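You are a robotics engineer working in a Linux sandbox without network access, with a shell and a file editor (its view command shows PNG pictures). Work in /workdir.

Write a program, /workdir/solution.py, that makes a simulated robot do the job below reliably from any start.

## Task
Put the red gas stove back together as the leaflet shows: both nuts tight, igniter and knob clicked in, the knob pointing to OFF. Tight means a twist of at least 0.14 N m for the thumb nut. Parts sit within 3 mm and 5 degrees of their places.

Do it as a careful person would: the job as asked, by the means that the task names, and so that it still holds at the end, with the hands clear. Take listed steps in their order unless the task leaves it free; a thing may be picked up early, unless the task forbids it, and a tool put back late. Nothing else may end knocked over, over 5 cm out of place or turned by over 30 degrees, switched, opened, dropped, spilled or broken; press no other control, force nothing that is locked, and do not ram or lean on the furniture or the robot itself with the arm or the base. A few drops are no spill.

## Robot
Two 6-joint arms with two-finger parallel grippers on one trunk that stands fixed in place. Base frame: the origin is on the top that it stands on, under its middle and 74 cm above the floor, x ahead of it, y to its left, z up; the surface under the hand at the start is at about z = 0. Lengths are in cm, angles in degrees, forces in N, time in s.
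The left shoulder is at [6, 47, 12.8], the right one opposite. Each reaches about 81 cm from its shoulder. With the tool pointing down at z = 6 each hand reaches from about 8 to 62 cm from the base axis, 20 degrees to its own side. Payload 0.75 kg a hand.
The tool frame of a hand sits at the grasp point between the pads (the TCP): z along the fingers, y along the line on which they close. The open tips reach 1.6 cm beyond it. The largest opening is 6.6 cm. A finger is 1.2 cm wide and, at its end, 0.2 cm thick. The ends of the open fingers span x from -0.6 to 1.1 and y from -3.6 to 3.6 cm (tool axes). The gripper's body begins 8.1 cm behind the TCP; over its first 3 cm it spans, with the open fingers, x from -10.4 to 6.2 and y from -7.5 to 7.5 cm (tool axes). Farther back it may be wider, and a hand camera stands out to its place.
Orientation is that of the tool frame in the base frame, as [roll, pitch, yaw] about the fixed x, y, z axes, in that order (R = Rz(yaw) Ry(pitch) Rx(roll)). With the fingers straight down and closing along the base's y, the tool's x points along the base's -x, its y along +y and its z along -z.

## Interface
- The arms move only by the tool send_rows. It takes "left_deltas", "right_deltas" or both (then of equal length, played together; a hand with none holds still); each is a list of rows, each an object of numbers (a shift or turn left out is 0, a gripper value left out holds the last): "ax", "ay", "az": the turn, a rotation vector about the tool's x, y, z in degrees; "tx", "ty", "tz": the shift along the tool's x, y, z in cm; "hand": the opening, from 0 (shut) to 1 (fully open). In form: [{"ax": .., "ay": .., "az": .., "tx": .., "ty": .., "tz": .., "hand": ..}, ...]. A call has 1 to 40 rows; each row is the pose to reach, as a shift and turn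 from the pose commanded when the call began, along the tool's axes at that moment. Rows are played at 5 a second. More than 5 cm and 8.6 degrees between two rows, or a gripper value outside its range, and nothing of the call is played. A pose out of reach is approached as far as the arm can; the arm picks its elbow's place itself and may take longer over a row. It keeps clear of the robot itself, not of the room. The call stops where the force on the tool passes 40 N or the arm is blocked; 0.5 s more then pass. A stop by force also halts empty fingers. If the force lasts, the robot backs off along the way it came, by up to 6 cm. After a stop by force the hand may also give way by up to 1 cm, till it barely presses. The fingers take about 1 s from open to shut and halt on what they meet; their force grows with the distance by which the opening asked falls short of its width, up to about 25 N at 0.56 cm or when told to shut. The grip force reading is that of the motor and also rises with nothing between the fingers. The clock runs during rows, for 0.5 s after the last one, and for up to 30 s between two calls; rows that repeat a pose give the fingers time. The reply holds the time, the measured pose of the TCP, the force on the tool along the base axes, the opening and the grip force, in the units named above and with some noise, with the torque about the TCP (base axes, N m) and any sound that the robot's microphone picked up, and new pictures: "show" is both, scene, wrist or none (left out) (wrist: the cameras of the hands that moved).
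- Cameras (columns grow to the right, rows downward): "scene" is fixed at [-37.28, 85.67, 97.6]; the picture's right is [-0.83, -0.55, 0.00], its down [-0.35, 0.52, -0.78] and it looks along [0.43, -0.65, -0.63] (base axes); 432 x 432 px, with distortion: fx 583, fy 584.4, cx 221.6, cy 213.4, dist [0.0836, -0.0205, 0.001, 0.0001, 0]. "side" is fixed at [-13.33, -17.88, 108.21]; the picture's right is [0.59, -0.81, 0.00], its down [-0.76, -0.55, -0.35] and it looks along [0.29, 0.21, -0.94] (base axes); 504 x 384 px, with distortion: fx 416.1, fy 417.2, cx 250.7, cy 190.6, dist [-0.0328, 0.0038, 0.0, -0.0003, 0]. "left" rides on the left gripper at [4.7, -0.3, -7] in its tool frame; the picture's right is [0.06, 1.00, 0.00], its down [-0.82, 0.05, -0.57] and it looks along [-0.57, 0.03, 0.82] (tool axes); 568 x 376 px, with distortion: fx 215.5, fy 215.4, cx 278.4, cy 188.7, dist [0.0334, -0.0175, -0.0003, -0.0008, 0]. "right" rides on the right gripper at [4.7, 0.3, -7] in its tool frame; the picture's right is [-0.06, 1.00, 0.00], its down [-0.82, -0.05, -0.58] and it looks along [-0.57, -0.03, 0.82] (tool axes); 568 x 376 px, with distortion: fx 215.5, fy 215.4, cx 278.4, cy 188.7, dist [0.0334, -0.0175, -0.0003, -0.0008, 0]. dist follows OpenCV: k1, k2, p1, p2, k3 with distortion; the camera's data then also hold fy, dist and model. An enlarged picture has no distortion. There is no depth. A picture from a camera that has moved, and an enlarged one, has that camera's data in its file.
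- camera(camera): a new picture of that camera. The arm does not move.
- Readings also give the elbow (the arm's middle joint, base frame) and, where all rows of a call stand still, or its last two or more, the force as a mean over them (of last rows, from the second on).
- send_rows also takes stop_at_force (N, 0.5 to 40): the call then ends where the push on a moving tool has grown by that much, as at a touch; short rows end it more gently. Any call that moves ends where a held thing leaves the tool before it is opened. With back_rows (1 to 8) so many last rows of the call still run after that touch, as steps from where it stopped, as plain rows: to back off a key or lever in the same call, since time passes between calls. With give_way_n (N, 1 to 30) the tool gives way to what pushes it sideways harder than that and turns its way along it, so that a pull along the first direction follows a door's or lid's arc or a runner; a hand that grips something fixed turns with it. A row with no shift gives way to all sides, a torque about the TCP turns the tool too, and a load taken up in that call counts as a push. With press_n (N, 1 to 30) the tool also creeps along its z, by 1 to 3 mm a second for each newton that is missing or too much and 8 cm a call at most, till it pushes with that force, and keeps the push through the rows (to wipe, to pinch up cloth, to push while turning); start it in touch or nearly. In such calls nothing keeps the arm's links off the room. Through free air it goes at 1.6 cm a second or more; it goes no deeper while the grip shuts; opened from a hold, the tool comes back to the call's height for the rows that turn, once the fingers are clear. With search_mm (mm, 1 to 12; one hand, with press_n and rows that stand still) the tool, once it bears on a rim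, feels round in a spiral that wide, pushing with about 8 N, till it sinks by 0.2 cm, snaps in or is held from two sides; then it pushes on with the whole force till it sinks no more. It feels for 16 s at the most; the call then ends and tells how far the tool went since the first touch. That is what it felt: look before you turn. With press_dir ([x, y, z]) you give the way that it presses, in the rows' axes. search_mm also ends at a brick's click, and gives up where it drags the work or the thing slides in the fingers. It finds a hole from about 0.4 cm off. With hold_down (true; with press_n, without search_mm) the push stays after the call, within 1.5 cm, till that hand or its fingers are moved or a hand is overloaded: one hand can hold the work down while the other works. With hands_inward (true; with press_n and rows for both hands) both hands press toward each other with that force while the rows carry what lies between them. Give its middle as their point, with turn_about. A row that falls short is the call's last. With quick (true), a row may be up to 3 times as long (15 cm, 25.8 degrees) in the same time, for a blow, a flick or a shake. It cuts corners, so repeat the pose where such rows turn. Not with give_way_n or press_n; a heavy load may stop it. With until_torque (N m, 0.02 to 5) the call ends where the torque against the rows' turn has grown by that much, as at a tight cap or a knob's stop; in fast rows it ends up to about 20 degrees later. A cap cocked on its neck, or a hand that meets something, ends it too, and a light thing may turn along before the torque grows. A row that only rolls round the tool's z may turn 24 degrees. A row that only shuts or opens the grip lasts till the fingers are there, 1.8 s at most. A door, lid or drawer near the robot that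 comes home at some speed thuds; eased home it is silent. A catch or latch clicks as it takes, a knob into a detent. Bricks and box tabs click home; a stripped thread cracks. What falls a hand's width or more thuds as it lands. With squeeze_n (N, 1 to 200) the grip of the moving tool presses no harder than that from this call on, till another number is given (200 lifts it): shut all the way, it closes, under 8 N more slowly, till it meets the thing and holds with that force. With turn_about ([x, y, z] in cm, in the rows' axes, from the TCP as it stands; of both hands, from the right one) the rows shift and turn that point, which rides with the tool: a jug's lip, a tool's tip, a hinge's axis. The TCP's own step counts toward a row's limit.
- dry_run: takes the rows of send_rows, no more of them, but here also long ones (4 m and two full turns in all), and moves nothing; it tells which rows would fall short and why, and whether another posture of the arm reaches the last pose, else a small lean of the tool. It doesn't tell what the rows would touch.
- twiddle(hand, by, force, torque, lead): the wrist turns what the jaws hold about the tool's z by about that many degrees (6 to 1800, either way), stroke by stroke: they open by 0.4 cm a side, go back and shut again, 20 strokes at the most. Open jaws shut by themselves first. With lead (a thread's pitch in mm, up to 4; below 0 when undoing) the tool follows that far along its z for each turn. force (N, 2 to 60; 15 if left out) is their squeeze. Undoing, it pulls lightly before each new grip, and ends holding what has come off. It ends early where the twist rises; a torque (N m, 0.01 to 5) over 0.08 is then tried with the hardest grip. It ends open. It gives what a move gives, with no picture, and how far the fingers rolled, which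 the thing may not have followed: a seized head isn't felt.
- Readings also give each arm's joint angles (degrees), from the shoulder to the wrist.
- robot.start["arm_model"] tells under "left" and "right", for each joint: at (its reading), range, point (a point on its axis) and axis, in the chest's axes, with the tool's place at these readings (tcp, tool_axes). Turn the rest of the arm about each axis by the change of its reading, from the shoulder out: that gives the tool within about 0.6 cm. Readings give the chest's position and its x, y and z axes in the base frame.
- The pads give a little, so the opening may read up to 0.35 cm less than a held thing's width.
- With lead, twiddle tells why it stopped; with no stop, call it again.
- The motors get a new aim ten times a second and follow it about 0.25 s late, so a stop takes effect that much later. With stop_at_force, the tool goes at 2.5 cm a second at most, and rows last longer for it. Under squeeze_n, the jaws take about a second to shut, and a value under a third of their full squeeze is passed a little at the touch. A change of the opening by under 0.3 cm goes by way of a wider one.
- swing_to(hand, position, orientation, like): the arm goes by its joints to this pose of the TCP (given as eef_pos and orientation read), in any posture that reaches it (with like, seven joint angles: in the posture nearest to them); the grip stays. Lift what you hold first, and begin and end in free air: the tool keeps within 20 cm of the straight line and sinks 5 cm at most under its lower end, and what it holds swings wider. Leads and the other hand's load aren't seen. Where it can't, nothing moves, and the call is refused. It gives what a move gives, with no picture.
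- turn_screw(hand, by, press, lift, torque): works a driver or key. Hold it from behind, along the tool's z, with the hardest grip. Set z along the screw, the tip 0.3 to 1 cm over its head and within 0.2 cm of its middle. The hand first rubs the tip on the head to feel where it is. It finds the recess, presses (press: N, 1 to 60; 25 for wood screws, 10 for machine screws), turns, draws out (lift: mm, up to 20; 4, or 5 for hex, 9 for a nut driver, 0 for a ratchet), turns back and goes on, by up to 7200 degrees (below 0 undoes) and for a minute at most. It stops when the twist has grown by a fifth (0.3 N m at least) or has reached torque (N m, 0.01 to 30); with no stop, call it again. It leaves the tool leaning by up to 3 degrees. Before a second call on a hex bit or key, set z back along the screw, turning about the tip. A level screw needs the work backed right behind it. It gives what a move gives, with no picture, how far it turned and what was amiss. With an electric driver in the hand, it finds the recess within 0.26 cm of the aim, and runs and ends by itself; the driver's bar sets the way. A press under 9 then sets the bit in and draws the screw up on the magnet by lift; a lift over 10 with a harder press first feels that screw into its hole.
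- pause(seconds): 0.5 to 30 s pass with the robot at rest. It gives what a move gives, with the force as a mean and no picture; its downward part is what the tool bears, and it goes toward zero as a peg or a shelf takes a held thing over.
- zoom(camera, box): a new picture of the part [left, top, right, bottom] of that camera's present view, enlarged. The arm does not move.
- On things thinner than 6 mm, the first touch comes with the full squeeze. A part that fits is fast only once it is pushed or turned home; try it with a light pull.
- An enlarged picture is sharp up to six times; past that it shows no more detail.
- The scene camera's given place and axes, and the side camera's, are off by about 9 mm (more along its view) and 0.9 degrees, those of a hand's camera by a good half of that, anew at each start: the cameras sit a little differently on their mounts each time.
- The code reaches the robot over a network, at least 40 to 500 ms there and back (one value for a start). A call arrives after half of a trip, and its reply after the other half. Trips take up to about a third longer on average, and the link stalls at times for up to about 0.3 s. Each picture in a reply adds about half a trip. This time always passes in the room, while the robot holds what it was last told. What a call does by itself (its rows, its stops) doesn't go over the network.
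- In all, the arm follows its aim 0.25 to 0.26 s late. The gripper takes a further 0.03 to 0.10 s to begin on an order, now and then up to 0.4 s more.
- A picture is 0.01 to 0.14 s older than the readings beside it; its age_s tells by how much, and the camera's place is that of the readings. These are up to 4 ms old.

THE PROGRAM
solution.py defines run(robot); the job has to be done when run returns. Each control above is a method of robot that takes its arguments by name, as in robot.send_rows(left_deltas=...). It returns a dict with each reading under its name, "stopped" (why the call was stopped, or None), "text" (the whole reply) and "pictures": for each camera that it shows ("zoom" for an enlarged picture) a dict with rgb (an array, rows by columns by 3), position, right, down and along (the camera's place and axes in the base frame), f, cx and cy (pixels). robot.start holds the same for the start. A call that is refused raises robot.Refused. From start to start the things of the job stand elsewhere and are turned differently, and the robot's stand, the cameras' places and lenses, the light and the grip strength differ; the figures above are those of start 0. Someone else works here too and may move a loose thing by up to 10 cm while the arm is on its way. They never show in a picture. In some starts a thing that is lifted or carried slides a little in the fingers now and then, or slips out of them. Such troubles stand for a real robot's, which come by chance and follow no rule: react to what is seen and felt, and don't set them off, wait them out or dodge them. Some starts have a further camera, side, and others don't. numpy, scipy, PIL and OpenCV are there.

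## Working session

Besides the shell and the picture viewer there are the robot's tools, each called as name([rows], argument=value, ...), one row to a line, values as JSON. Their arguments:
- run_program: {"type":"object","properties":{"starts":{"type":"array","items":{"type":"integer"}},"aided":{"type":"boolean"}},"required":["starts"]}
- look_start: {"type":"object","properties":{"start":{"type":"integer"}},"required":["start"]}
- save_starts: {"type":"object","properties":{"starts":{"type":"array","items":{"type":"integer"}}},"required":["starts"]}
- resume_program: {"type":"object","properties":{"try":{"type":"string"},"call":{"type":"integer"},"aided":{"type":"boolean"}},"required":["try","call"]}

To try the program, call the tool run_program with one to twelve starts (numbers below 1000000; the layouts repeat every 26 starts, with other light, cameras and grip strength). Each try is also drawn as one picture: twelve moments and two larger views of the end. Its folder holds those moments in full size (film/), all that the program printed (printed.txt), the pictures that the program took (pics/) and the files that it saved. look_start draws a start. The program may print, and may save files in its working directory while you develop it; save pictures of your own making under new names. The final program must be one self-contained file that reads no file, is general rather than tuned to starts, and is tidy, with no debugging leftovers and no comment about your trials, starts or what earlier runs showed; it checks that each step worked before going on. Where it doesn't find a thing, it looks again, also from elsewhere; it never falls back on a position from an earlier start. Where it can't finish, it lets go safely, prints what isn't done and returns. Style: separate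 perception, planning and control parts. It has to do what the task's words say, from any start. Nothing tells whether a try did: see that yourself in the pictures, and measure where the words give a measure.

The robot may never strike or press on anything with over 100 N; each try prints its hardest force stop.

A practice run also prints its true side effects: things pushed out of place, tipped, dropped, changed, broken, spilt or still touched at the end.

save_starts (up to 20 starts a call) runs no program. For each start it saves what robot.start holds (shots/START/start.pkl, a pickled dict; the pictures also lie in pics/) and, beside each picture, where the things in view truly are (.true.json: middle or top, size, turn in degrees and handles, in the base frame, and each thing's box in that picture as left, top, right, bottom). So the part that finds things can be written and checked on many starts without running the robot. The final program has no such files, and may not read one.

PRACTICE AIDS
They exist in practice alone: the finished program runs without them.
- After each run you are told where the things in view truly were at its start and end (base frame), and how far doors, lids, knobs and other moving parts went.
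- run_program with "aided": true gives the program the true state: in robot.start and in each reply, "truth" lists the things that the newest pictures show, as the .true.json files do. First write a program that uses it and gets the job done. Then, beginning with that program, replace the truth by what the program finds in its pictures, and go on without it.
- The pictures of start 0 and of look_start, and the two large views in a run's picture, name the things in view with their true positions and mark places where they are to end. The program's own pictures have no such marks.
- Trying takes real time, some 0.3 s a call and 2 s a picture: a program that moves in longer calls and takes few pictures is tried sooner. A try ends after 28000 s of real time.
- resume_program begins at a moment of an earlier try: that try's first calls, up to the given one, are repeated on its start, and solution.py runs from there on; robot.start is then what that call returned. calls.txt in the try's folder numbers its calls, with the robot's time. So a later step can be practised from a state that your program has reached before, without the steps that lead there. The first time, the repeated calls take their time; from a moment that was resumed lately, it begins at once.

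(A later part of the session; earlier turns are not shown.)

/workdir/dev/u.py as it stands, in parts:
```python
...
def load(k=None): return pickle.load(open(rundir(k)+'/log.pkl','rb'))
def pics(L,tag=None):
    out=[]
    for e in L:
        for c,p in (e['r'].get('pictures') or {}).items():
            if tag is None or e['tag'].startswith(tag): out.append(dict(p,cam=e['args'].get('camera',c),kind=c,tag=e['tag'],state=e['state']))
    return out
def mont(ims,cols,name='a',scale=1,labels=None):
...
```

```bash
cd /workdir; cat src/00_head.py src/05_const.py src/10_solids.py src/30_edges.py
```

```text
"""Reassembles the red gas stove with two arms, in the order of its leaflet.

Lengths are in cm, angles in degrees, poses are 4 x 4 matrices in the base frame.
"""
import itertools
from dataclasses import dataclass, field

import cv2
import numpy as np
from scipy.optimize import least_squares
from scipy.spatial import ConvexHull
from scipy.spatial.transform import Rotation


# ======================================================================================
# Geometry
# ======================================================================================

UP = np.array([0.0, 0.0, 1.0])


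def unit(v):
    v = np.asarray(v, float)
    return v / np.maximum(np.linalg.norm(v, axis=-1, keepdims=True), 1e-12)


def wrap(angle, period=360.0):
    return (angle + period / 2) % period - period / 2


def rotation(vector):
    return cv2.Rodrigues(np.radians(np.asarray(vector, float)))[0]


def rotation_vector(matrix):
    return np.degrees(Rotation.from_matrix(matrix[:3, :3]).as_rotvec())


def pose(position=(0, 0, 0), axes=np.eye(3)):
    result = np.eye(4)
    result[:3, :3], result[:3, 3] = axes, position
    return result


def shift(x=0.0, y=0.0, z=0.0):
    return pose((x, y, z))


def turn(x=0.0, y=0.0, z=0.0):
    return pose(axes=rotation((x, y, z)))


def inverse(frame):
    return pose(-frame[:3, :3].T @ frame[:3, 3], frame[:3, :3].T)


def apply(frame, points):
    return np.asarray(points, float) @ frame[:3, :3].T + frame[:3, 3]


def from_vector(vector):
    return pose(vector[:3], rotation(vector[3:]))


def to_vector(frame):
    return np.r_[frame[:3, 3], rotation_vector(frame)]


def heading(vector):
    return np.degrees(np.arctan2(vector[1], vector[0]))


def yaw_of(frame):
    return heading(frame[:3, 0])


def tilt_of(frame):
    return np.degrees(np.arccos(np.clip(frame[2, 2], -1, 1)))


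def distance(a, b):
    return float(np.linalg.norm(np.asarray(a, float) - b))


def blend(a, b, share):
    """The pose that share of the way from a to b."""
    return pose(a[:3, 3] + share * (b[:3, 3] - a[:3, 3]),
                a[:3, :3] @ rotation(share * rotation_vector(inverse(a) @ b)))


def swing_between(a, b):
    """The smallest rotation that takes direction a to direction b."""
    axis = np.cross(a, b)
    return rotation(unit(axis) * np.degrees(np.arctan2(np.linalg.norm(axis), np.dot(a, b))))


PIXEL_ORIGIN = 0.0
EDGE_NOISE = 1.0


# ======================================================================================
# Solids: shapes that can be hit by rays and that know their outline
# ======================================================================================

PAINTS = {
    'table': (110, 145, 165), 'red': (190, 45, 30), 'steel': (190, 186, 172),
    'cast': (130, 126, 115), 'floor': (88, 75, 58), 'black': (44, 41, 36),
    'brass': (190, 150, 25), 'wood': (180, 132, 62), 'white': (222, 220, 214),
    'copper': (200, 105, 30), 'finger': (32, 29, 25), 'unknown': (128, 128, 128),
}
PAINT_NAMES = list(PAINTS)
PAINT_COLOURS = np.array(list(PAINTS.values()), float)


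class Block:
    """A convex solid given by its corners; bevel is the radius of its edges."""

    def __init__(self, corners, paint, bevel=0.0, traced=True):
        self.corners = np.asarray(corners, float)
        self.paint, self.bevel, self.traced = PAINT_NAMES.index(paint), bevel, traced
        hull = ConvexHull(self.corners)
        normals = hull.equations[:, :3]
        self.planes = np.unique(hull.equations.round(6), axis=0)
        edges = {}
        for i, neighbours in enumerate(hull.neighbors):
            for j in neighbours:
                if j > i and normals[i] @ normals[j] < 0.9999:
                    ends = tuple(sorted(set(hull.simplices[i]) & set(hull.simplices[j])))
                    edges[ends] = (normals[i], normals[j])
        self.edges = [(*self.corners[list(ends)], *edges[ends]) for ends in sorted(edges)]
        self.centre = self.corners.mean(0)
        self.radius = np.linalg.norm(self.corners - self.centre, axis=1).max()

    def hit(self, eye, rays):
        normals = self.planes[:, :3]
        slope = rays @ normals.T
        reach = -(normals @ eye + self.planes[:, 3]) / np.where(np.abs(slope) < 1e-12, 1e-12, slope)
        enter = np.where(slope <= -1e-12, reach, -np.inf)
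        leave = np.where(slope > -1e-12, reach, np.inf).min(1)
        depth = enter.max(1)
        return np.where((depth < leave) & (depth > 0), depth, np.inf), normals[enter.argmax(1)]

    def outline(self, eye, step):
        """Yields (points on the sharp edge, tangents, points as they appear) for each edge."""
        for a, b, first, second in self.edges:
            facing = int(first @ (eye - a) > 0) + int(second @ (eye - a) > 0)
            if facing == 0:
                continue
            count = max(1, int(distance(a, b) / step + 0.37))
            points = a + np.outer((np.arange(count) + 0.5) / count, b - a)
            tangents = np.tile(unit(b - a), (count, 1))
            seen = points
            if self.bevel and facing == 1:
                outward = unit(np.cross(b - a, a - eye))
                outward *= np.sign(outward @ (first + second))
                seen = points + self.bevel * (outward - (first + second) / (1 + first @ second))
            yield points, tangents, seen


class Lathe:
    """A solid of revolution about an upright axis; its (radius, z) profile runs anticlockwise."""

    bevel = 0.0

    def __init__(self, profile, paint, at=(0, 0), traced=True):
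        self.profile = np.asarray(profile, float)
        self.paint, self.traced = PAINT_NAMES.index(paint), traced
        self.axis = np.array([at[0], at[1], 0.0])
        low, high = self.profile[:, 1].min(), self.profile[:, 1].max()
        self.centre = self.axis + UP * (low + high) / 2
        self.radius = np.hypot(self.profile[:, 0].max(), (high - low) / 2)

    def hit(self, eye, rays):
        eye = eye - self.axis
        best, normals = np.full(len(rays), np.inf), np.zeros((len(rays), 3))
        climb = np.where(np.abs(rays[:, 2]) < 1e-9, 1e-9, rays[:, 2])
        for (r0, z0), (r1, z1) in zip(self.profile, self.profile[1:]):
            if abs(z1 - z0) < 1e-6:
                roots = [(z0 - eye[2]) / climb]
            else:
                taper = (r1 - r0) / (z1 - z0)
                level = r0 + taper * (eye[2] - z0)
                a = (rays[:, :2] ** 2).sum(1) - (taper * climb) ** 2
                a = np.where(np.abs(a) < 1e-12, 1e-12, a)
                b = rays[:, :2] @ eye[:2] - taper * level * climb
                square = b * b - a * (eye[:2] @ eye[:2] - level ** 2)
                root = np.sqrt(np.abs(square))
                roots = [np.where(square > 0, (-b + sign * root) / a, -1.0) for sign in (-1, 1)]
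            outward, upward = unit((z1 - z0, r0 - r1))
            for depth in roots:
                points = eye + depth[:, None] * rays
                radius = np.hypot(points[:, 0], points[:, 1])
                found = ((depth > 0) & (depth < best)
                         & (radius > min(r0, r1) - 1e-5) & (radius < max(r0, r1) + 1e-5)
                         & (points[:, 2] > min(z0, z1) - 1e-5) & (points[:, 2] < max(z0, z1) + 1e-5))
                best[found] = depth[found]
                normals[found, :2] = outward * unit(points[found, :2])
                normals[found, 2] = upward
        return best, normals

    def outline(self, eye, step):
        eye = eye - self.axis
        closed = np.array_equal(self.profile[0], self.profile[-1])
        for radius, z in self.profile[int(closed):]:
            if radius > 0:
                count = max(12, int(2 * np.pi * radius / step))
                angle = np.arange(count) * 2 * np.pi / count
                cos, sin = np.cos(angle), np.sin(angle)
                points = self.axis + np.c_[radius * cos, radius * sin, np.full(count, z)]
                yield points, np.c_[-sin, cos, np.zeros(count)], points
        for (r0, z0), (r1, z1) in zip(self.profile, self.profile[1:]):
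            if z1 - z0 < 0.05:
                continue
            cos = (r0 + (r1 - r0) / (z1 - z0) * (eye[2] - z0)) / max(np.hypot(*eye[:2]), 1e-6)
            if abs(cos) >= 1:
                continue
            count = max(1, int((z1 - z0) / step + 0.37))
            for sign in (-1, 1):
                angle = np.arctan2(eye[1], eye[0]) + sign * np.arccos(cos)
                radial = np.array([np.cos(angle), np.sin(angle), 0.0])
                a, b = (r0 + 0.002) * radial + z0 * UP, (r1 + 0.002) * radial + z1 * UP
                points = self.axis + a + np.outer((np.arange(count) + 0.5) / count, b - a)
                yield points, np.tile(unit(b - a), (count, 1)), points


def box(x, y, z, paint, frame=np.eye(4), **options):
    return Block(apply(frame, list(itertools.product(x, y, z))), paint, **options)


def slab(outline, y, paint, **options):
    """A convex (x, z) outline drawn out along y."""
    return Block([(x, side, z) for x, z in outline for side in y], paint, **options)


def rod(radius, z, paint, **options):
    return Lathe([(0, z[0]), (radius, z[0]), (radius, z[1]), (0, z[1])], paint, **options)


def cast_rays(bodies, eye, rays):
    """Depth, paint, normal and body number of what each unit ray meets first, else of the table."""
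    with np.errstate(divide='ignore'):
        depth = np.where(rays[:, 2] < 0, (eye[2] + 1.0) / -rays[:, 2], np.inf)
    paint, owner = np.zeros(len(rays), int), np.full(len(rays), -1)
    normal = np.tile(UP, (len(rays), 1))
    for number, (solids, frame) in enumerate(bodies):
        origin, local = apply(inverse(frame), eye), rays @ frame[:3, :3]
        for solid in solids:
            offset = solid.centre - origin
            near = np.flatnonzero(offset @ offset - (local @ offset) ** 2 <= solid.radius ** 2 + 1e-6)
            if len(near):
                reach, facing = solid.hit(origin, local[near])
                first = reach < depth[near]
                near = near[first]
                depth[near], paint[near], owner[near] = reach[first], solid.paint, number
                normal[near] = facing[first] @ frame[:3, :3].T
    return depth, paint, normal, owner


# ======================================================================================
# Perception: fitting a solid's edges to pictures
# ======================================================================================

class View:
    """A picture and the pose of the camera that took it (x right, y down, z along)."""

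    def __init__(self, picture, frame=None):
        self.rgb = np.ascontiguousarray(picture['rgb'])
        self.smooth = cv2.GaussianBlur(self.rgb.astype(np.float32), (0, 0), 0.6)
        self.size = np.array(self.rgb.shape[1::-1])
        self.focal = np.array([picture['f'], picture.get('fy', picture['f'])], float)
        self.centre = np.array([picture['cx'], picture['cy']], float) + PIXEL_ORIGIN
        self.lens = np.asarray(picture.get('dist', np.zeros(5)), float)
        left, _, right = np.linalg.svd(np.c_[picture['right'], picture['down'], picture['along']])
        self.read_frame = pose(picture['position'], left @ right)
        self.frame = self.read_frame if frame is None else frame

    def distort(self, flat):
        k1, k2, p1, p2, k3 = self.lens
        x, y = flat[..., 0], flat[..., 1]
        square = np.minimum(x * x + y * y, 3.0)
        gain = 1 + square * (k1 + square * (k2 + square * k3))
        return np.stack([x * gain + 2 * p1 * x * y + p2 * (square + 2 * x * x),
                         y * gain + 2 * p2 * x * y + p1 * (square + 2 * y * y)], -1)

    def project(self, points):
        local = apply(inverse(self.frame), points)
        flat = np.where(local[..., 2:] > 0.5, local[..., :2] / np.maximum(local[..., 2:], 0.5), 99.0)
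        return self.distort(flat) * self.focal + self.centre

    def rays(self, pixels):
        wanted = (np.asarray(pixels, float) - self.centre) / self.focal
        flat = wanted.copy()
        for _ in range(6):
            flat += wanted - self.distort(flat)
        return unit(np.concatenate([flat, np.ones_like(flat[..., :1])], -1)) @ self.frame[:3, :3].T

    def on_plane(self, pixels, height):
        """Where the rays through these pixels meet the level plane at that height."""
        rays, eye = self.rays(pixels), self.frame[:3, 3]
        return eye + rays * ((height - eye[2]) / np.minimum(rays[..., 2:], -1e-3))

    def holds(self, pixels, margin=0.0):
        return ((pixels >= margin) & (pixels <= self.size - 1 - margin)).all(-1)

    def colours(self, pixels):
        """Colours at a two-dimensional array of pixels."""
        return cv2.remap(self.smooth, pixels.astype(np.float32), None, cv2.INTER_CUBIC,
                         borderMode=cv2.BORDER_REPLICATE)


def tone(colours):
    """Brightness and two hues on a logarithmic scale, so that differences ignore exposure."""
    red, green, blue = np.moveaxis(np.log(np.maximum(colours, 0) + 20.0), -1, 0)
    return np.stack([(red + green + blue) / 3, red - green, green - blue], -1)


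class Trace:
    """The visible edges of one body in one view, with the colour step expected across each."""

    def __init__(self, view, solids, frame, others, spacing=5.0):
        self.view = view
        eye = view.frame[:3, 3]
        local_eye = apply(inverse(frame), eye)
        scale = np.median([distance(solid.centre, local_eye) for solid in solids]) / view.focal[0]
        self.step = spacing * scale
        pieces = [piece for solid in solids if solid.traced for piece in solid.outline(local_eye, self.step)]
        sharp, tangents, points = (np.concatenate(column) for column in zip(*pieces))
        edge = np.concatenate([np.full(len(piece[0]), n) for n, piece in enumerate(pieces)])
        index = np.flatnonzero(view.holds(view.project(apply(frame, sharp)), 4))
        world = apply(frame, sharp[index])
        pixels = view.project(world)
        along = unit(view.project(world + 0.01 * tangents[index] @ frame[:3, :3].T) - pixels)
        across = np.c_[-along[:, 1], along[:, 0]]
        rays = np.concatenate([unit(world - eye), view.rays(pixels + 1.3 * across),
                               view.rays(pixels - 1.3 * across)])
        depth, paint, normal, owner = (np.split(column, 3) for column in
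                                       cast_rays([(solids, frame), *others], eye, rays))
        keep = depth[0] > np.linalg.norm(world - eye, axis=1) - 0.06
        keep &= (owner[1] == 0) | (owner[2] == 0)
        keep &= (paint[1] != paint[2]) | ((normal[1] * normal[2]).sum(1) < 0.8)
        sides = [tone(PAINT_COLOURS[paint[n]] * (0.5 + 0.5 * np.clip(normal[n][:, 2:], 0, 1))) for n in (1, 2)]
        self.index, self.edge = index[keep], edge[index[keep]]
        self.points, self.tangents = points[self.index], tangents[self.index]
        self.expected = (sides[0] - sides[1])[keep]
        unknown = PAINT_NAMES.index('unknown')
        self.open_minded = ((paint[1] == unknown) | (paint[2] == unknown))[keep]

    def search(self, frame, reach):
        """Looks across each edge for colour steps, and rates how well each fits the expected one."""
        world = apply(frame, self.points)
        self.anchor = self.view.project(world)
        along = unit(self.view.project(world + 0.01 * self.tangents @ frame[:3, :3].T) - self.anchor)
        self.across = np.c_[-along[:, 1], along[:, 0]]
        offsets = np.arange(-reach - 2.5, reach + 2.6, 0.5)
        line = self.anchor[:, None] + offsets[:, None] * self.across[:, None]
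        profile = sum(self.view.colours(line + side * along[:, None]) for side in (-1.2, 0, 1.2)) / 3
        slope = np.linalg.norm(profile[:, 2:] - profile[:, :-2], axis=2)[:, 2:-2]
        before, peak, after = slope[:, :-2], slope[:, 1:-1], slope[:, 2:]
        tones = tone(profile)
        step = tones[:, 8:] - tones[:, :-8]
        expected = self.expected[:, None]
        share = (step[..., 1:] * expected[..., 1:]).sum(2) / ((expected[..., 1:] ** 2).sum(2) + 1e-3)
        hue_error = np.linalg.norm(step[..., 1:] - np.clip(share, 0.45, 1.8)[..., None] * expected[..., 1:], axis=2)
        hue_error /= 0.2 + 0.25 * np.linalg.norm(expected[..., 1:], axis=2) + 0.15 * np.abs(step[..., 0])
        light = step[..., 0] * np.sign(expected[..., 0])
        light_error = np.maximum(0.6 * np.abs(expected[..., 0]) - 0.2 - light, 0) / 0.35
        likeness = np.where(self.open_minded[:, None], 0.7, np.exp(-hue_error ** 2 - light_error ** 2))
        strength = np.tanh(np.linalg.norm(step, axis=2) / 0.35) * np.tanh(np.maximum(peak - 2.5, 0) / 12)
        is_peak = (peak >= before) & (peak > after) & self.view.holds(line[:, 4:-4], 2)
        self.merit = np.where(is_peak, likeness * strength, 0)
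        self.offsets = offsets[4:-4] + 0.25 * (before - after) / np.minimum(before - 2 * peak + after, -1e-6)

    def position(self, frame):
        return ((self.view.project(apply(frame, self.points)) - self.anchor) * self.across).sum(1)

    def match(self, frame, width):
        """For each point the offset to the likeliest step near it, and that step's weight."""
        gaps = self.offsets - self.position(frame)[:, None]
        weights = self.merit / (1 + (gaps / width) ** 2) ** 2
        rows, best = np.arange(len(gaps)), weights.argmax(1)
        return np.where(weights[rows, best] > 0, gaps[rows, best], 0), weights[rows, best]


@dataclass
class Fit:
    frame: np.ndarray
    support: float
    points: int
    spread: np.ndarray
    traces: list = field(default_factory=list)


def fit_pose(views, solids, start, spread, others=(), reach=8.0, pivot=np.eye(4)):
    """Moves a body from start till its edges lie on those in the views.

    spread is the doubt about start: shifts along and turns about the axes of the body's pivot frame.
    Support is the share of its visible edges that the pictures bear out.
    """
    prior = np.diag(1 / np.asarray(spread, float) ** 2)
    back = inverse(pivot)

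    def placed(vector):
        return start @ pivot @ from_vector(vector) @ back

    state, information, traces = np.zeros(6), prior, []
    stages = [reach / 2 ** n for n in range(8) if reach / 2 ** n > 3.5] + [3.0, 2.0]
    for stage in stages:
        traces = [Trace(view, solids, placed(state), others) for view in views]
        traces = [trace for trace in traces if len(trace.points) > 3]
        if not traces:
            return Fit(start, 0.0, 0, np.asarray(spread, float))
        slopes = []
        for trace in traces:
            trace.search(placed(state), np.ceil(stage))
            slopes.append(np.stack([trace.position(placed(state + 0.01 * axis)) / 0.01 for axis in np.eye(6)], 1))
        slopes = np.concatenate(slopes)
        for width in np.geomspace(stage, max(stage / 3, 0.8), 5):
            gaps, weights = map(np.concatenate, zip(*(trace.match(placed(state), width) for trace in traces)))
            weighted = slopes.T * weights / EDGE_NOISE ** 2
            information = weighted @ slopes + prior
            state = state + np.linalg.solve(information, weighted @ gaps - prior @ state)
    weights = np.concatenate([trace.match(placed(state), 1.5)[1] for trace in traces])
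    return Fit(placed(state), float((weights > 0.15).mean()), len(weights),
               np.sqrt(np.diag(np.linalg.inv(information))), traces)
```

```bash
cd /workdir; cat dev/u.py dev/lib.py dev/m_stove.py dev/m_stove2.py exp/base.py
```

```text
import pickle,glob,cv2,numpy as np,os,sys
np.set_printoptions(precision=3,suppress=True,linewidth=200)
def rundir(k=None):
    ds=sorted(glob.glob('/workdir/runs/*'),key=lambda d:int(os.path.basename(d).split('_')[0]))
    return ds[-1] if k is None else [d for d in ds if int(os.path.basename(d).split('_')[0])==k][0]
def load(k=None): return pickle.load(open(rundir(k)+'/log.pkl','rb'))
def pics(L,tag=None):
    out=[]
    for e in L:
        for c,p in (e['r'].get('pictures') or {}).items():
            if tag is None or e['tag'].startswith(tag): out.append(dict(p,cam=e['args'].get('camera',c),kind=c,tag=e['tag'],state=e['state']))
    return out
def mont(ims,cols,name='a',scale=1,labels=None):
    h=max(i.shape[0] for i in ims);w=max(i.shape[1] for i in ims);rows=-(-len(ims)//cols)
    M=np.zeros((rows*h,cols*w,3),np.uint8)
    for k,i in enumerate(ims):
        M[k//cols*h:k//cols*h+i.shape[0],k%cols*w:k%cols*w+i.shape[1]]=i if i.ndim==3 else i[...,None]
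        if labels: cv2.putText(M,str(labels[k]),(k%cols*w+3,k//cols*h+14),0,.5,(255,0,255),1)
    if scale!=1: M=cv2.resize(M,None,fx=scale,fy=scale,interpolation=cv2.INTER_AREA if scale<1 else cv2.INTER_CUBIC)
    cv2.imwrite(f'/workdir/view/{name}.png',M[:,:,::-1])
import glob,sys,os
from u import *
for f in sorted(glob.glob('/workdir/src/*.py')): exec(compile(open(f).read(),f,'exec'),globals())
def draw(fit_or_traces,frame=None,scale=1):
    out=[]
    trs=fit_or_traces.traces if hasattr(fit_or_traces,'traces') else fit_or_traces
    frame=fit_or_traces.frame if frame is None else frame
    for t in trs:
        im=cv2.resize(t.view.rgb,None,fx=scale,fy=scale,interpolation=cv2.INTER_CUBIC) if scale!=1 else t.view.rgb.copy()
        uv=t.view.project(apply(frame,t.points));w=t.match(frame,1.5)[1] if hasattr(t,'merit') else np.ones(len(uv))
        for p,k in zip(uv,w):
            cv2.circle(im,tuple(int(round(((c+.5)*scale-.5)*16)) for c in p),16 if scale>1 else 12,(0,255,0) if k>.15 else (255,0,255),-1,cv2.LINE_AA,4)
        out.append(im)
    return out
def rd(run,n):
    import json
    p=json.load(open(rundir(run)+f'/pics/{n}.json'));p={k:np.array(v) if isinstance(v,list) else v for k,v in p.items()};p['rgb']=cv2.imread(rundir(run)+f'/pics/{n}.png')[:,:,::-1].copy();return p
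def tool_of(state,h): return pose(state[h+'_eef_pos'],Rotation.from_euler('xyz',state[h+'_orientation'],degrees=True).as_matrix())
def raw_points(solids,eye,step): return np.concatenate([p[2] for s in solids if s.traced for p in s.outline(eye,step)])
def measure(make,D,free,views,frames,others,spread=(3,3,3,6,6,6),rounds=(6,4,3,2),sig=None,verbose=True,group=None):
    """joint fit of dimensions (names in free) and one pose per view"""
    D=dict(D);D0=dict(D);frames=[f.copy() for f in frames];f0=[f.copy() for f in frames];n=len(free);sig=sig or {}
    for reach in rounds:
        S=make(D);N=n+6*len(views);H=np.zeros((N,N));g=np.zeros(N);trs=[];Js=[]
        Sp=[(make({**D,k:D[k]+1e-3}),make({**D,k:D[k]-1e-3})) for k in free]
        for i,v in enumerate(views):
            t=Trace(v,S,frames[i],others[i]);t.search(frames[i],reach);eye=apply(inverse(frames[i]),v.frame[:3,3]);base=raw_points(S,eye,t.step);J=np.zeros((len(t.points),N));P0=t.points
            for j in range(n):
                for sg,s in zip((1,-1),Sp[j]):
                    q=raw_points(s,eye,t.step)
                    if len(q)==len(base) and np.abs(q-base).max()<.02:
                        t.points=q[t.index];J[:,j]=t.position(frames[i])/1e-3*sg;break
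            t.points=P0
            for j in range(6): J[:,n+6*i+j]=t.position(frames[i]@from_vector(np.eye(6)[j]*.01))/.01
            trs.append(t);Js.append(J)
        x=np.zeros(N);pr=np.r_[[1/sig.get(k,.5)**2 for k in free],np.tile(1/np.array(spread,float)**2,len(views))]
        x0=np.r_[[D0[k]-D[k] for k in free],np.concatenate([to_vector(inverse(a)@b) for a,b in zip(frames,f0)])]
        for width in np.geomspace(reach,max(reach/3,.7),6):
            H=np.diag(pr);g=pr*(x0-x);res=[]
            for t,J in zip(trs,Js):
                gaps=t.offsets-(J@x)[:,None];w=t.merit/(1+(gaps/width)**2)**2;b=w.argmax(1);r=np.arange(len(b));w=w[r,b];gp=np.where(w>0,gaps[r,b],0)
                H=H+(J.T*w)@J;g=g+(J.T*w)@gp;res.append(gp[w>.15])
            x=x+np.linalg.solve(H,g)
        for j,k in enumerate(free): D[k]+=x[j]
        frames=[f@from_vector(x[n+6*i:n+6*i+6]) for i,f in enumerate(frames)]
    sd=np.sqrt(np.diag(np.linalg.inv(H)))
    if verbose: print(' '.join(f'{k}={D[k]:.3f}({sd[j]:.3f})' for j,k in enumerate(free)),'| rms %.2f'%np.concatenate(res).std())
    S=make(D);fits=[fit_pose([v],S,f,spread,o,2) for v,f,o in zip(views,frames,others)]
    return D,fits
from lib import *
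def make(D):
    g=type('G',(),D);w=g.well;b=g.bev;H=g.rim
    S=[box((-g.ox,g.ox),(w,g.oy),(g.foot,H),'red',bevel=b),box((-g.ox,g.ox),(-g.oy,-w),(g.foot,H),'red',bevel=b),
       box((-g.ox,-w),(-w,w),(g.foot,H),'red',bevel=b),box((w,g.ox),(-w,w),(g.foot,H),'red',bevel=b),
       box((-w,w),(-w,w),(g.foot,g.floor),'floor'),
       box((-g.bx,g.bx),(-g.by,g.by),(g.bz-.2,g.bz),'steel'),
       box((g.ox,g.end),(-g.oy,g.cy),(g.foot,g.cz),'black',bevel=g.cb),
       slab([(g.ox,g.foot),(g.end,g.foot)]+[((g.ox+g.end)/2+(g.end-g.ox)/2*np.cos(a),g.ez+(8.5-g.ez)*np.sin(a)) for a in np.linspace(0,np.pi,11)],(g.cy,g.oy),'red',traced=False),
       Lathe([(g.sr,g.floor),(g.sr,g.sz),(g.sh,g.sz),(g.sh,g.floor+.5),(0,g.floor+.5)],'black',at=(g.sx,0)),
       Lathe([(g.jr,g.bz),(g.jr,g.jz-.3),(g.jr-.12,g.jz),(0,g.jz)],'brass'),
       Lathe([(g.kr,g.cz),(g.kr,g.kz-.15),(g.kr-.08,g.kz),(0,g.kz)],'brass',at=(g.kx,g.ky))]
    for sy in(-1,1):
        S.append(Lathe([(g.tr,g.bz),(g.tr,g.tz-.15),(g.tr-.08,g.tz),(0,g.tz)],'steel',at=(0,sy*g.ty)))
        for sx in(-1,1): S.append(box((sx*g.li,sx*w),(sy*g.li,sy*w),(g.lz-g.lt,g.lz),'steel'))
    return S
D=dict(well=9.45,bev=.1,rim=5.6,ox=10.1,oy=11.3,foot=.3,floor=.8,bx=1.6,by=7.6,bz=1.6,end=19.5,cy=-4.55,cz=5.6,cb=.2,ez=5.6,sr=.75,sz=2.8,sh=.4,sx=4.15,jr=.38,jz=2.6,kr=.3,kz=7,kx=14.85,ky=-7.05,tr=.3,tz=2.7,ty=5.8,li=7.05,lz=5.1,lt=.2)
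STOVE8=shift(33,.2)@turn(z=-90)@shift(-4.7)
def fingers(w): return [Block([(x,s*y,z) for x,y,z in [(-1.2,w/2-.3,2),(1.2,w/2-.3,2),(-1.2,w/2+.7,2),(1.2,w/2+.7,2),(-2.6,w/2-.3,-6),(2.6,w/2-.3,-6),(-2.6,w/2+5,-6),(2.6,w/2+5,-6)]],'finger') for s in(-1,1)]
if __name__=='__main__':
    P=pics(load(6),'sl')+pics(load(6),'sr')
    V=[View(p) for p in P];O=[[(fingers(6.6),tool_of(p['state'],p['cam']))] for p in P]
    import time;t=time.time()
    F=[fit_pose([v],make(D),STOVE8,(2,2,2,5,5,5),o,24) for v,o in zip(V,O)]
    print((time.time()-t)/len(V),[round(f.support,2) for f in F])
    ok=[i for i,f in enumerate(F) if f.support>.35]
    D2,F=measure(make,D,[k for k in D if k not in('oy','ez')],[V[i] for i in ok],[F[i].frame for i in ok],[O[i] for i in ok],rounds=(8,6,4,3,2))
    print([round(f.support,2) for f in F]);pickle.dump((D2,ok,[f.frame for f in F]),open('stove.pkl','wb'))
    mont([draw(f)[0] for f in F[::4]][:6],3)
from m_stove import *
import m_stove
D2,ok,FR=pickle.load(open('stove.pkl','rb'));D2['lt']=.1
def make2(D):
    S=make(D);g=type('G',(),D)
    S[7]=slab([(g.c0,g.foot),(g.c1,g.foot)]+[((g.c0+g.c1)/2+(g.c1-g.c0)/2*np.cos(a),g.ez+(g.top-g.ez)*np.sin(a)) for a in np.linspace(0,np.pi,25)],(g.cy0,g.cy1),'red')
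    return S
D2.update(c0=10.2,c1=19.5,top=7.9,ez=5,cy0=-4.5,cy1=11.3)
P=pics(load(6),'sl')+pics(load(6),'sr');V=[];F=[];O=[]
for i,f in zip(ok,FR):
    if P[i]['tag'] in('sl0','sl6','sl7','sl8','sl9','sl11','sl12','sl13','sl16','sr0','sr4','sr5','sr7','sr8','sr10'): V.append(View(P[i]));F.append(f);O.append([(fingers(6.0),tool_of(P[i]['state'],P[i]['cam']))])
X=[rd(3,'006_zoom')]+[p for p in pics(load(6)) if p['tag'] in('scene_shaft','scene_sock','scene_stud','side_shaft','side_sock','side_stud','scene_prong')]+[p for p in pics(load(7)) if p['tag'].startswith('w_shaft')]
for p in X:
    v=View(p);o=[(fingers(6.6),tool_of(p['state'],'right'))] if p.get('cam')=='right' else []
    best=max((fit_pose([v],make2(D2),shift(*d)@STOVE8@shift(z=.6),(1,1,1,1.5,1.5,1.5),o,30) for d in [(0,0),(1,0),(-1,0),(0,1),(0,-1)]),key=lambda f:f.support)
    print(p.get('tag'),round(best.support,2),end='; ')
    if best.support>.45: V.append(v);F.append(best.frame);O.append(o)
D3,F=measure(make2,D2,'c0 c1 top ez cy0 cy1 well bev rim ox foot floor end cy cz sr sz sh sx jr jz kr kz kx ky tr tz ty li lz'.split(),V,F,O,rounds=(8,5,3,2))
pickle.dump(D3,open('stove2.pkl','wb'))
mont([draw(f)[0] for f in F[15:]],4)
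import numpy as np, cv2, pickle, time
from scipy.spatial.transform import Rotation as Ro
np.set_printoptions(precision=2,suppress=True,linewidth=200)
def pose(R=np.eye(3),p=(0,0,0)):
    T=np.eye(4);T[:3,:3]=R;T[:3,3]=p;return T
def inv(T): return pose(T[:3,:3].T,-T[:3,:3].T@T[:3,3])
def rot(v): return Ro.from_rotvec(np.radians(v)).as_matrix()
def rotvec(R): return np.degrees(Ro.from_matrix(R).as_rotvec())
def down(p,az=0,tilt=0):
    return pose(rot([0,0,az])@np.diag([-1.,1,-1])@rot([0,-tilt,0]),p)
def fk(m,q):
    T=np.eye(4)
    for i in range(7):
        if i==2: continue
        R=rot(np.array(m['axis'][i])/np.linalg.norm(m['axis'][i])*(q[i]-m['at'][i]));P=np.array(m['point'][i])
        T=T@pose(R,P-R@P)
    A=np.array(m['tool_axes']).T; u,_,v=np.linalg.svd(A)
    return pose(p=(0,0,12.8))@T@pose(u@v,m['tcp'])
def ik(m,T,q):
    q=np.array(q,float);J=[0,1,3,4,5,6]
    def e(q):
        F=fk(m,q);return np.r_[T[:3,3]-F[:3,3],rotvec(T[:3,:3]@F[:3,:3].T)*.3]
    for _ in range(30):
        r=e(q)
        if np.abs(r).max()<1e-4:break
        A=np.array([(r-e(q+np.eye(7)[j]*.01))/.01 for j in J]).T
        d=np.linalg.solve(A.T@A+1e-5*np.eye(6),A.T@r);q[J]+=d*min(1,15/np.abs(d).max())
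    return q
class X:
    def __init__(s,robot):
        s.robot=robot;s.r=robot.start;s.log=[];s.m=robot.start.get('arm_model')
        s.cmd={h:s.meas(h) for h in('left','right')}
    def meas(s,h): return pose(Ro.from_euler('xyz',s.r[h+'_orientation'],degrees=True).as_matrix(),s.r[h+'_eef_pos'])
    def call(s,name,tag='',**k):
        r=getattr(s.robot,name)(**k)
        if 'left_eef_pos' in r or 'right_eef_pos' in r: s.r={**s.r,**r}
        s.log.append(dict(name=name,tag=tag,args=k,r=r,state={a:b for a,b in s.r.items() if a not in('pictures','truth')},cmd={h:T.copy() for h,T in s.cmd.items()}))
        return r
    def row(s,h,T,hand=None):
        D=inv(s.cmd[h])@T;a=rotvec(D[:3,:3])
        d=dict(zip(['tx','ty','tz','ax','ay','az'],map(float,np.r_[D[:3,3],a])))
        if hand is not None:d['hand']=hand
        return d
    def rows(s,h,Ts,hand=None,tag='',**k):
        rows=[s.row(h,T,hand) for T in Ts];s.cmd[h]=Ts[-1]
        return s.call('send_rows',tag,**{h+'_deltas':rows},**k)
    def go(s,h,T,step=3,ang=7,hand=None,hold=1,**k):
        A=s.cmd[h];v=rotvec(A[:3,:3].T@T[:3,:3]);n=max(1,int(np.ceil(max(np.linalg.norm(T[:3,3]-A[:3,3])/step,np.linalg.norm(v)/ang))))
        Ts=[pose(A[:3,:3]@rot(v*t),A[:3,3]*(1-t)+T[:3,3]*t) for t in np.arange(1,n+1)/n]+[T]*hold
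        while Ts:
            r=s.rows(h,Ts[:40],hand,**k);Ts=Ts[40:]
            if r['stopped']:print('STOP',r['stopped']);break
        return r
    def rep(s,h,tag=''):
        M=s.meas(h);C=s.cmd[h];q=np.array(s.r[h+'_joint angles'])
        J=[0,1,3,4,5,6]
        print(tag,'t%.1f'%s.r['time_s'],'cmd',C[:3,3],'err',M[:3,3]-C[:3,3],np.round(rotvec(M[:3,:3]@C[:3,:3].T),1),'qe',(ik(s.m[h],M,q)-ik(s.m[h],C,q))[J] if s.m else '','F',s.r[h+'_ft_force'],'w',s.r[h+'_width'])
    def cam(s,c,tag=''): return s.call('camera',tag,camera=c)['pictures'][c]
    def zoom(s,c,box,tag=''): return s.call('zoom',tag,camera=c,box=[int(b) for b in box])['pictures']['zoom']
    def save(s): pickle.dump(s.log,open('log.pkl','wb'))
def proj(p,X):
    d=np.array(X,float)-p['position'];z=d@p['along']
    return np.array([p['cx']+p['f']*(d@p['right'])/z, p['cy']+p['f']*(d@p['down'])/z])
```

View /workdir/start0/pics/000_scene.png

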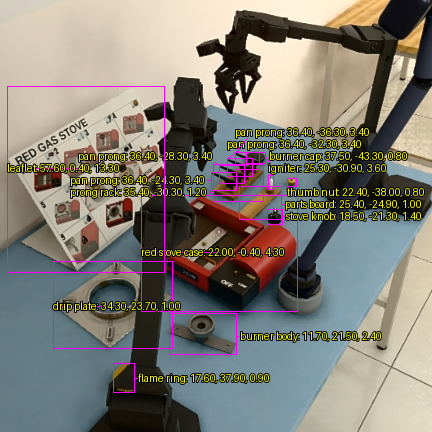

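```bash
cd /workdir; cat exp/e3.py; cat dev/kin4.py; cat dev/truth.py; python3 dev/truth.py 8; ls runs/007_start8 runs/007_start8/pics | head -80
```

```text
def run(robot):
    x=X(robot);rng=np.random.default_rng(0)
    for h in('left','right'): x.cmd[h]=pose(np.diag([-1.,1,-1]),x.cmd[h][:3,3])
    def zat(c,P,z,tag):
        p=x.cam(c,tag+'_full')
        u=proj(p,P);H,W=p['rgb'].shape[:2];w,hh=W/z,H/z
        l=np.clip(u[0]-w/2,0,W-w);t=np.clip(u[1]-hh/2,0,H-hh)
        x.zoom(c,[l,t,l+w,t+hh],tag)
    def swing(h,T):
        x.cmd[h]=T
        r=x.call('swing_to','swing',hand=h,position=list(T[:3,3]),orientation=list(Ro.from_matrix(T[:3,:3]).as_euler('xyz',degrees=True)));x.rep(h,'swing');return r
    try:
        h='left'
        r=swing(h,down((33,5,16),-55));print(r['text'])
        r=swing(h,down((33,5,16.2),-55))
        r=swing(h,x.meas(h))
        q0=ik(x.m[h],x.cmd[h],x.r[h+'_joint angles'])
        d=np.zeros(7);amp=np.array([.8,2.4,0,2,1,1.2,1]);v=np.ones(7)
        for i in range(50):
            d+=v*rng.uniform(.1,.5,7)*amp
            v=np.where(d>amp,-1,np.where(d<-amp,1,v))
            T=fk(x.m[h],q0+d);x.rows(h,[T]*(2 if i<35 else 4),tag='id');x.log[-1]['qc']=q0+d
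            if i<24:x.cam(h,'id%d'%i)
        x.go(h,down((25,20,22),-60));x.go(h,down((35,45,25),0))
        h='right'
        x.go(h,down((30,-20,22),50))
        for n,P,azs in [('shaft',(26,-11,7),(60,0)),('prong',(43.9,-25.5,3),(0,90)),('ign',(30.8,-32.4,3.5),(30,90)),('knob',(13.9,-20.9,1.4),(70,160)),('cap',(10.6,-10,.8),(80,160)),('nut',(19.9,-43.4,.8),(20,))]:
            for j,(back,z) in enumerate([(-2,11),(13,11)][:len(azs)]):
                az=azs[j];d=rot([0,0,az])[:,0]
                x.go(h,down(np.array(P)*[1,1,0]-back*d+[0,0,z+(3 if n=='shaft' else 0)],az));x.rep(h,n)
                zat(h,P,(2.5 if n=='prong' else 4),'w_%s%d'%(n,j))
    finally: x.save()
from lib import *
sys.path.insert(0,'../exp');import base as B
L=load(7);m=pickle.load(open('../shots/8/start.pkl','rb'))['arm_model']['left'];J=[0,1,3,4,5,6]
E=[e for e in L if e['tag']=='id'];T=[];D=[]
for e in E:
    r=e['r'];q=np.array(r['left_joint angles']);F0=B.fk(m,q)
    Jm=np.array([np.r_[(B.fk(m,q+np.eye(7)[j]*.01)[:3,3]-F0[:3,3])/100,np.radians(rotation_vector(B.fk(m,q+np.eye(7)[j]*.01)@inverse(F0)))]/np.radians(.01) for j in J])
    T.append(Jm@np.r_[r['left_ft_force'],r['left_wrist_torque']]);D.append(np.radians(q-e['qc'])[J])
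T=np.array(T);D=np.array(D)
for j in range(6):
    A=np.c_[D[:,j],np.ones(len(D))];c=np.linalg.lstsq(A,T[:,j],rcond=None)[0];print(j,'kp %.1f off %.2f resid %.2f range'%(c[0],c[1],(A@c-T[:,j]).std()),T[:,j].min().round(2),T[:,j].max().round(2))
import json,glob,pickle
import sys
for s in map(int,sys.argv[1:]):
    T={}
    for c in ['side','scene','left','right']:
        try: d=json.load(open(f'shots/{s}/pics/000_{c}.true.json'))
        except: continue
        for t in d['things']:
            T[(t['name'],tuple(t['centre']))]=t
    st=pickle.load(open(f'shots/{s}/start.pkl','rb'))
    print('---',s,list(st['pictures']),st['left_eef_pos'],st['right_eef_pos'],st['arm_model']['left']['point'][1],st['chest position'])
    print('; '.join(f"{t['name']} {t['centre'][:2]} {t['yaw']:.0f}"+(f" tilt{t['tilt']}" if t['tilt'] else '') for t in sorted(T.values(),key=lambda t:t['name'])))
--- 8 ['scene', 'right', 'left', 'side'] [39.69, 46.96, 30.5] [37.17, -38.72, 31.01] [6.0, 47.0, 0.0] [-0.01, -0.0, 12.78]
burner body [15.5, 29.5] 28; burner cap [10.6, -10.0] 152; drip plate [38.9, 30.2] -6; flame ring [14.8, 3.3] -76; igniter [30.8, -32.4] -106; pan prong [44.1, -19.5] 177; pan prong [43.9, -23.5] 177; pan prong [43.8, -27.5] 177; pan prong [43.6, -31.5] 177; parts board [32.5, -26.7] -106; prong rack [42.9, -25.5] -93; red stove case [33.0, 0.2] -90; stove knob [13.9, -20.9] -149; thumb nut [48.1, -6.2] 138; thumb nut [19.9, -43.4] -5
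runs/007_start8:
calls.txt
film
film.png
log.pkl
pics
printed.txt
solution.py

runs/007_start8/pics:
000_left.json
000_left.png
000_right.json
000_right.png
000_scene.json
000_scene.png
000_side.json
000_side.png
005_left.json
005_left.png
008_left.json
008_left.png
010_left.json
010_left.png
012_left.json
012_left.png
014_left.json
014_left.png
017_left.json
017_left.png
019_left.json
019_left.png
021_left.json
021_left.png
023_left.json
023_left.png
026_left.json
026_left.png
028_left.json
028_left.png
030_left.json
030_left.png
032_left.json
032_left.png
035_left.json
035_left.png
037_left.json
037_left.png
039_left.json
039_left.png
041_left.json
041_left.png
044_left.json
044_left.png
046_left.json
046_left.png
048_left.json
048_left.png
050_left.json
050_left.png
053_left.json
053_left.png
055_left.json
055_left.png
057_left.json
057_left.png
095_right.json
095_right.png
096_zoom.json
096_zoom.png
099_right.json
099_right.png
100_zoom.json
100_zoom.png
102_right.json
102_right.png
103_zoom.json
103_zoom.png
106_right.json
106_right.png
```

```bash
cd /workdir/dev; python3 -c "
from u import *
P=[p for p in pics(load(7),'w_') if p['kind']=='zoom']
mont([p['rgb'] for p in P],3,'a',labels=[p['tag'] for p in P])
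P=[p for p in pics(load(6),'w_') if p['kind']=='zoom']
mont([p['rgb'] for p in P],3,'b',labels=[p['tag'] for p in P])
P=[p for p in pics(load(6),'side_')+pics(load(6),'scene_') if p['kind']=='zoom']
mont([p['rgb'] for p in P],5,'c',labels=[p['tag'] for p in P],scale=.75)
"
```

```text
(no output)
```

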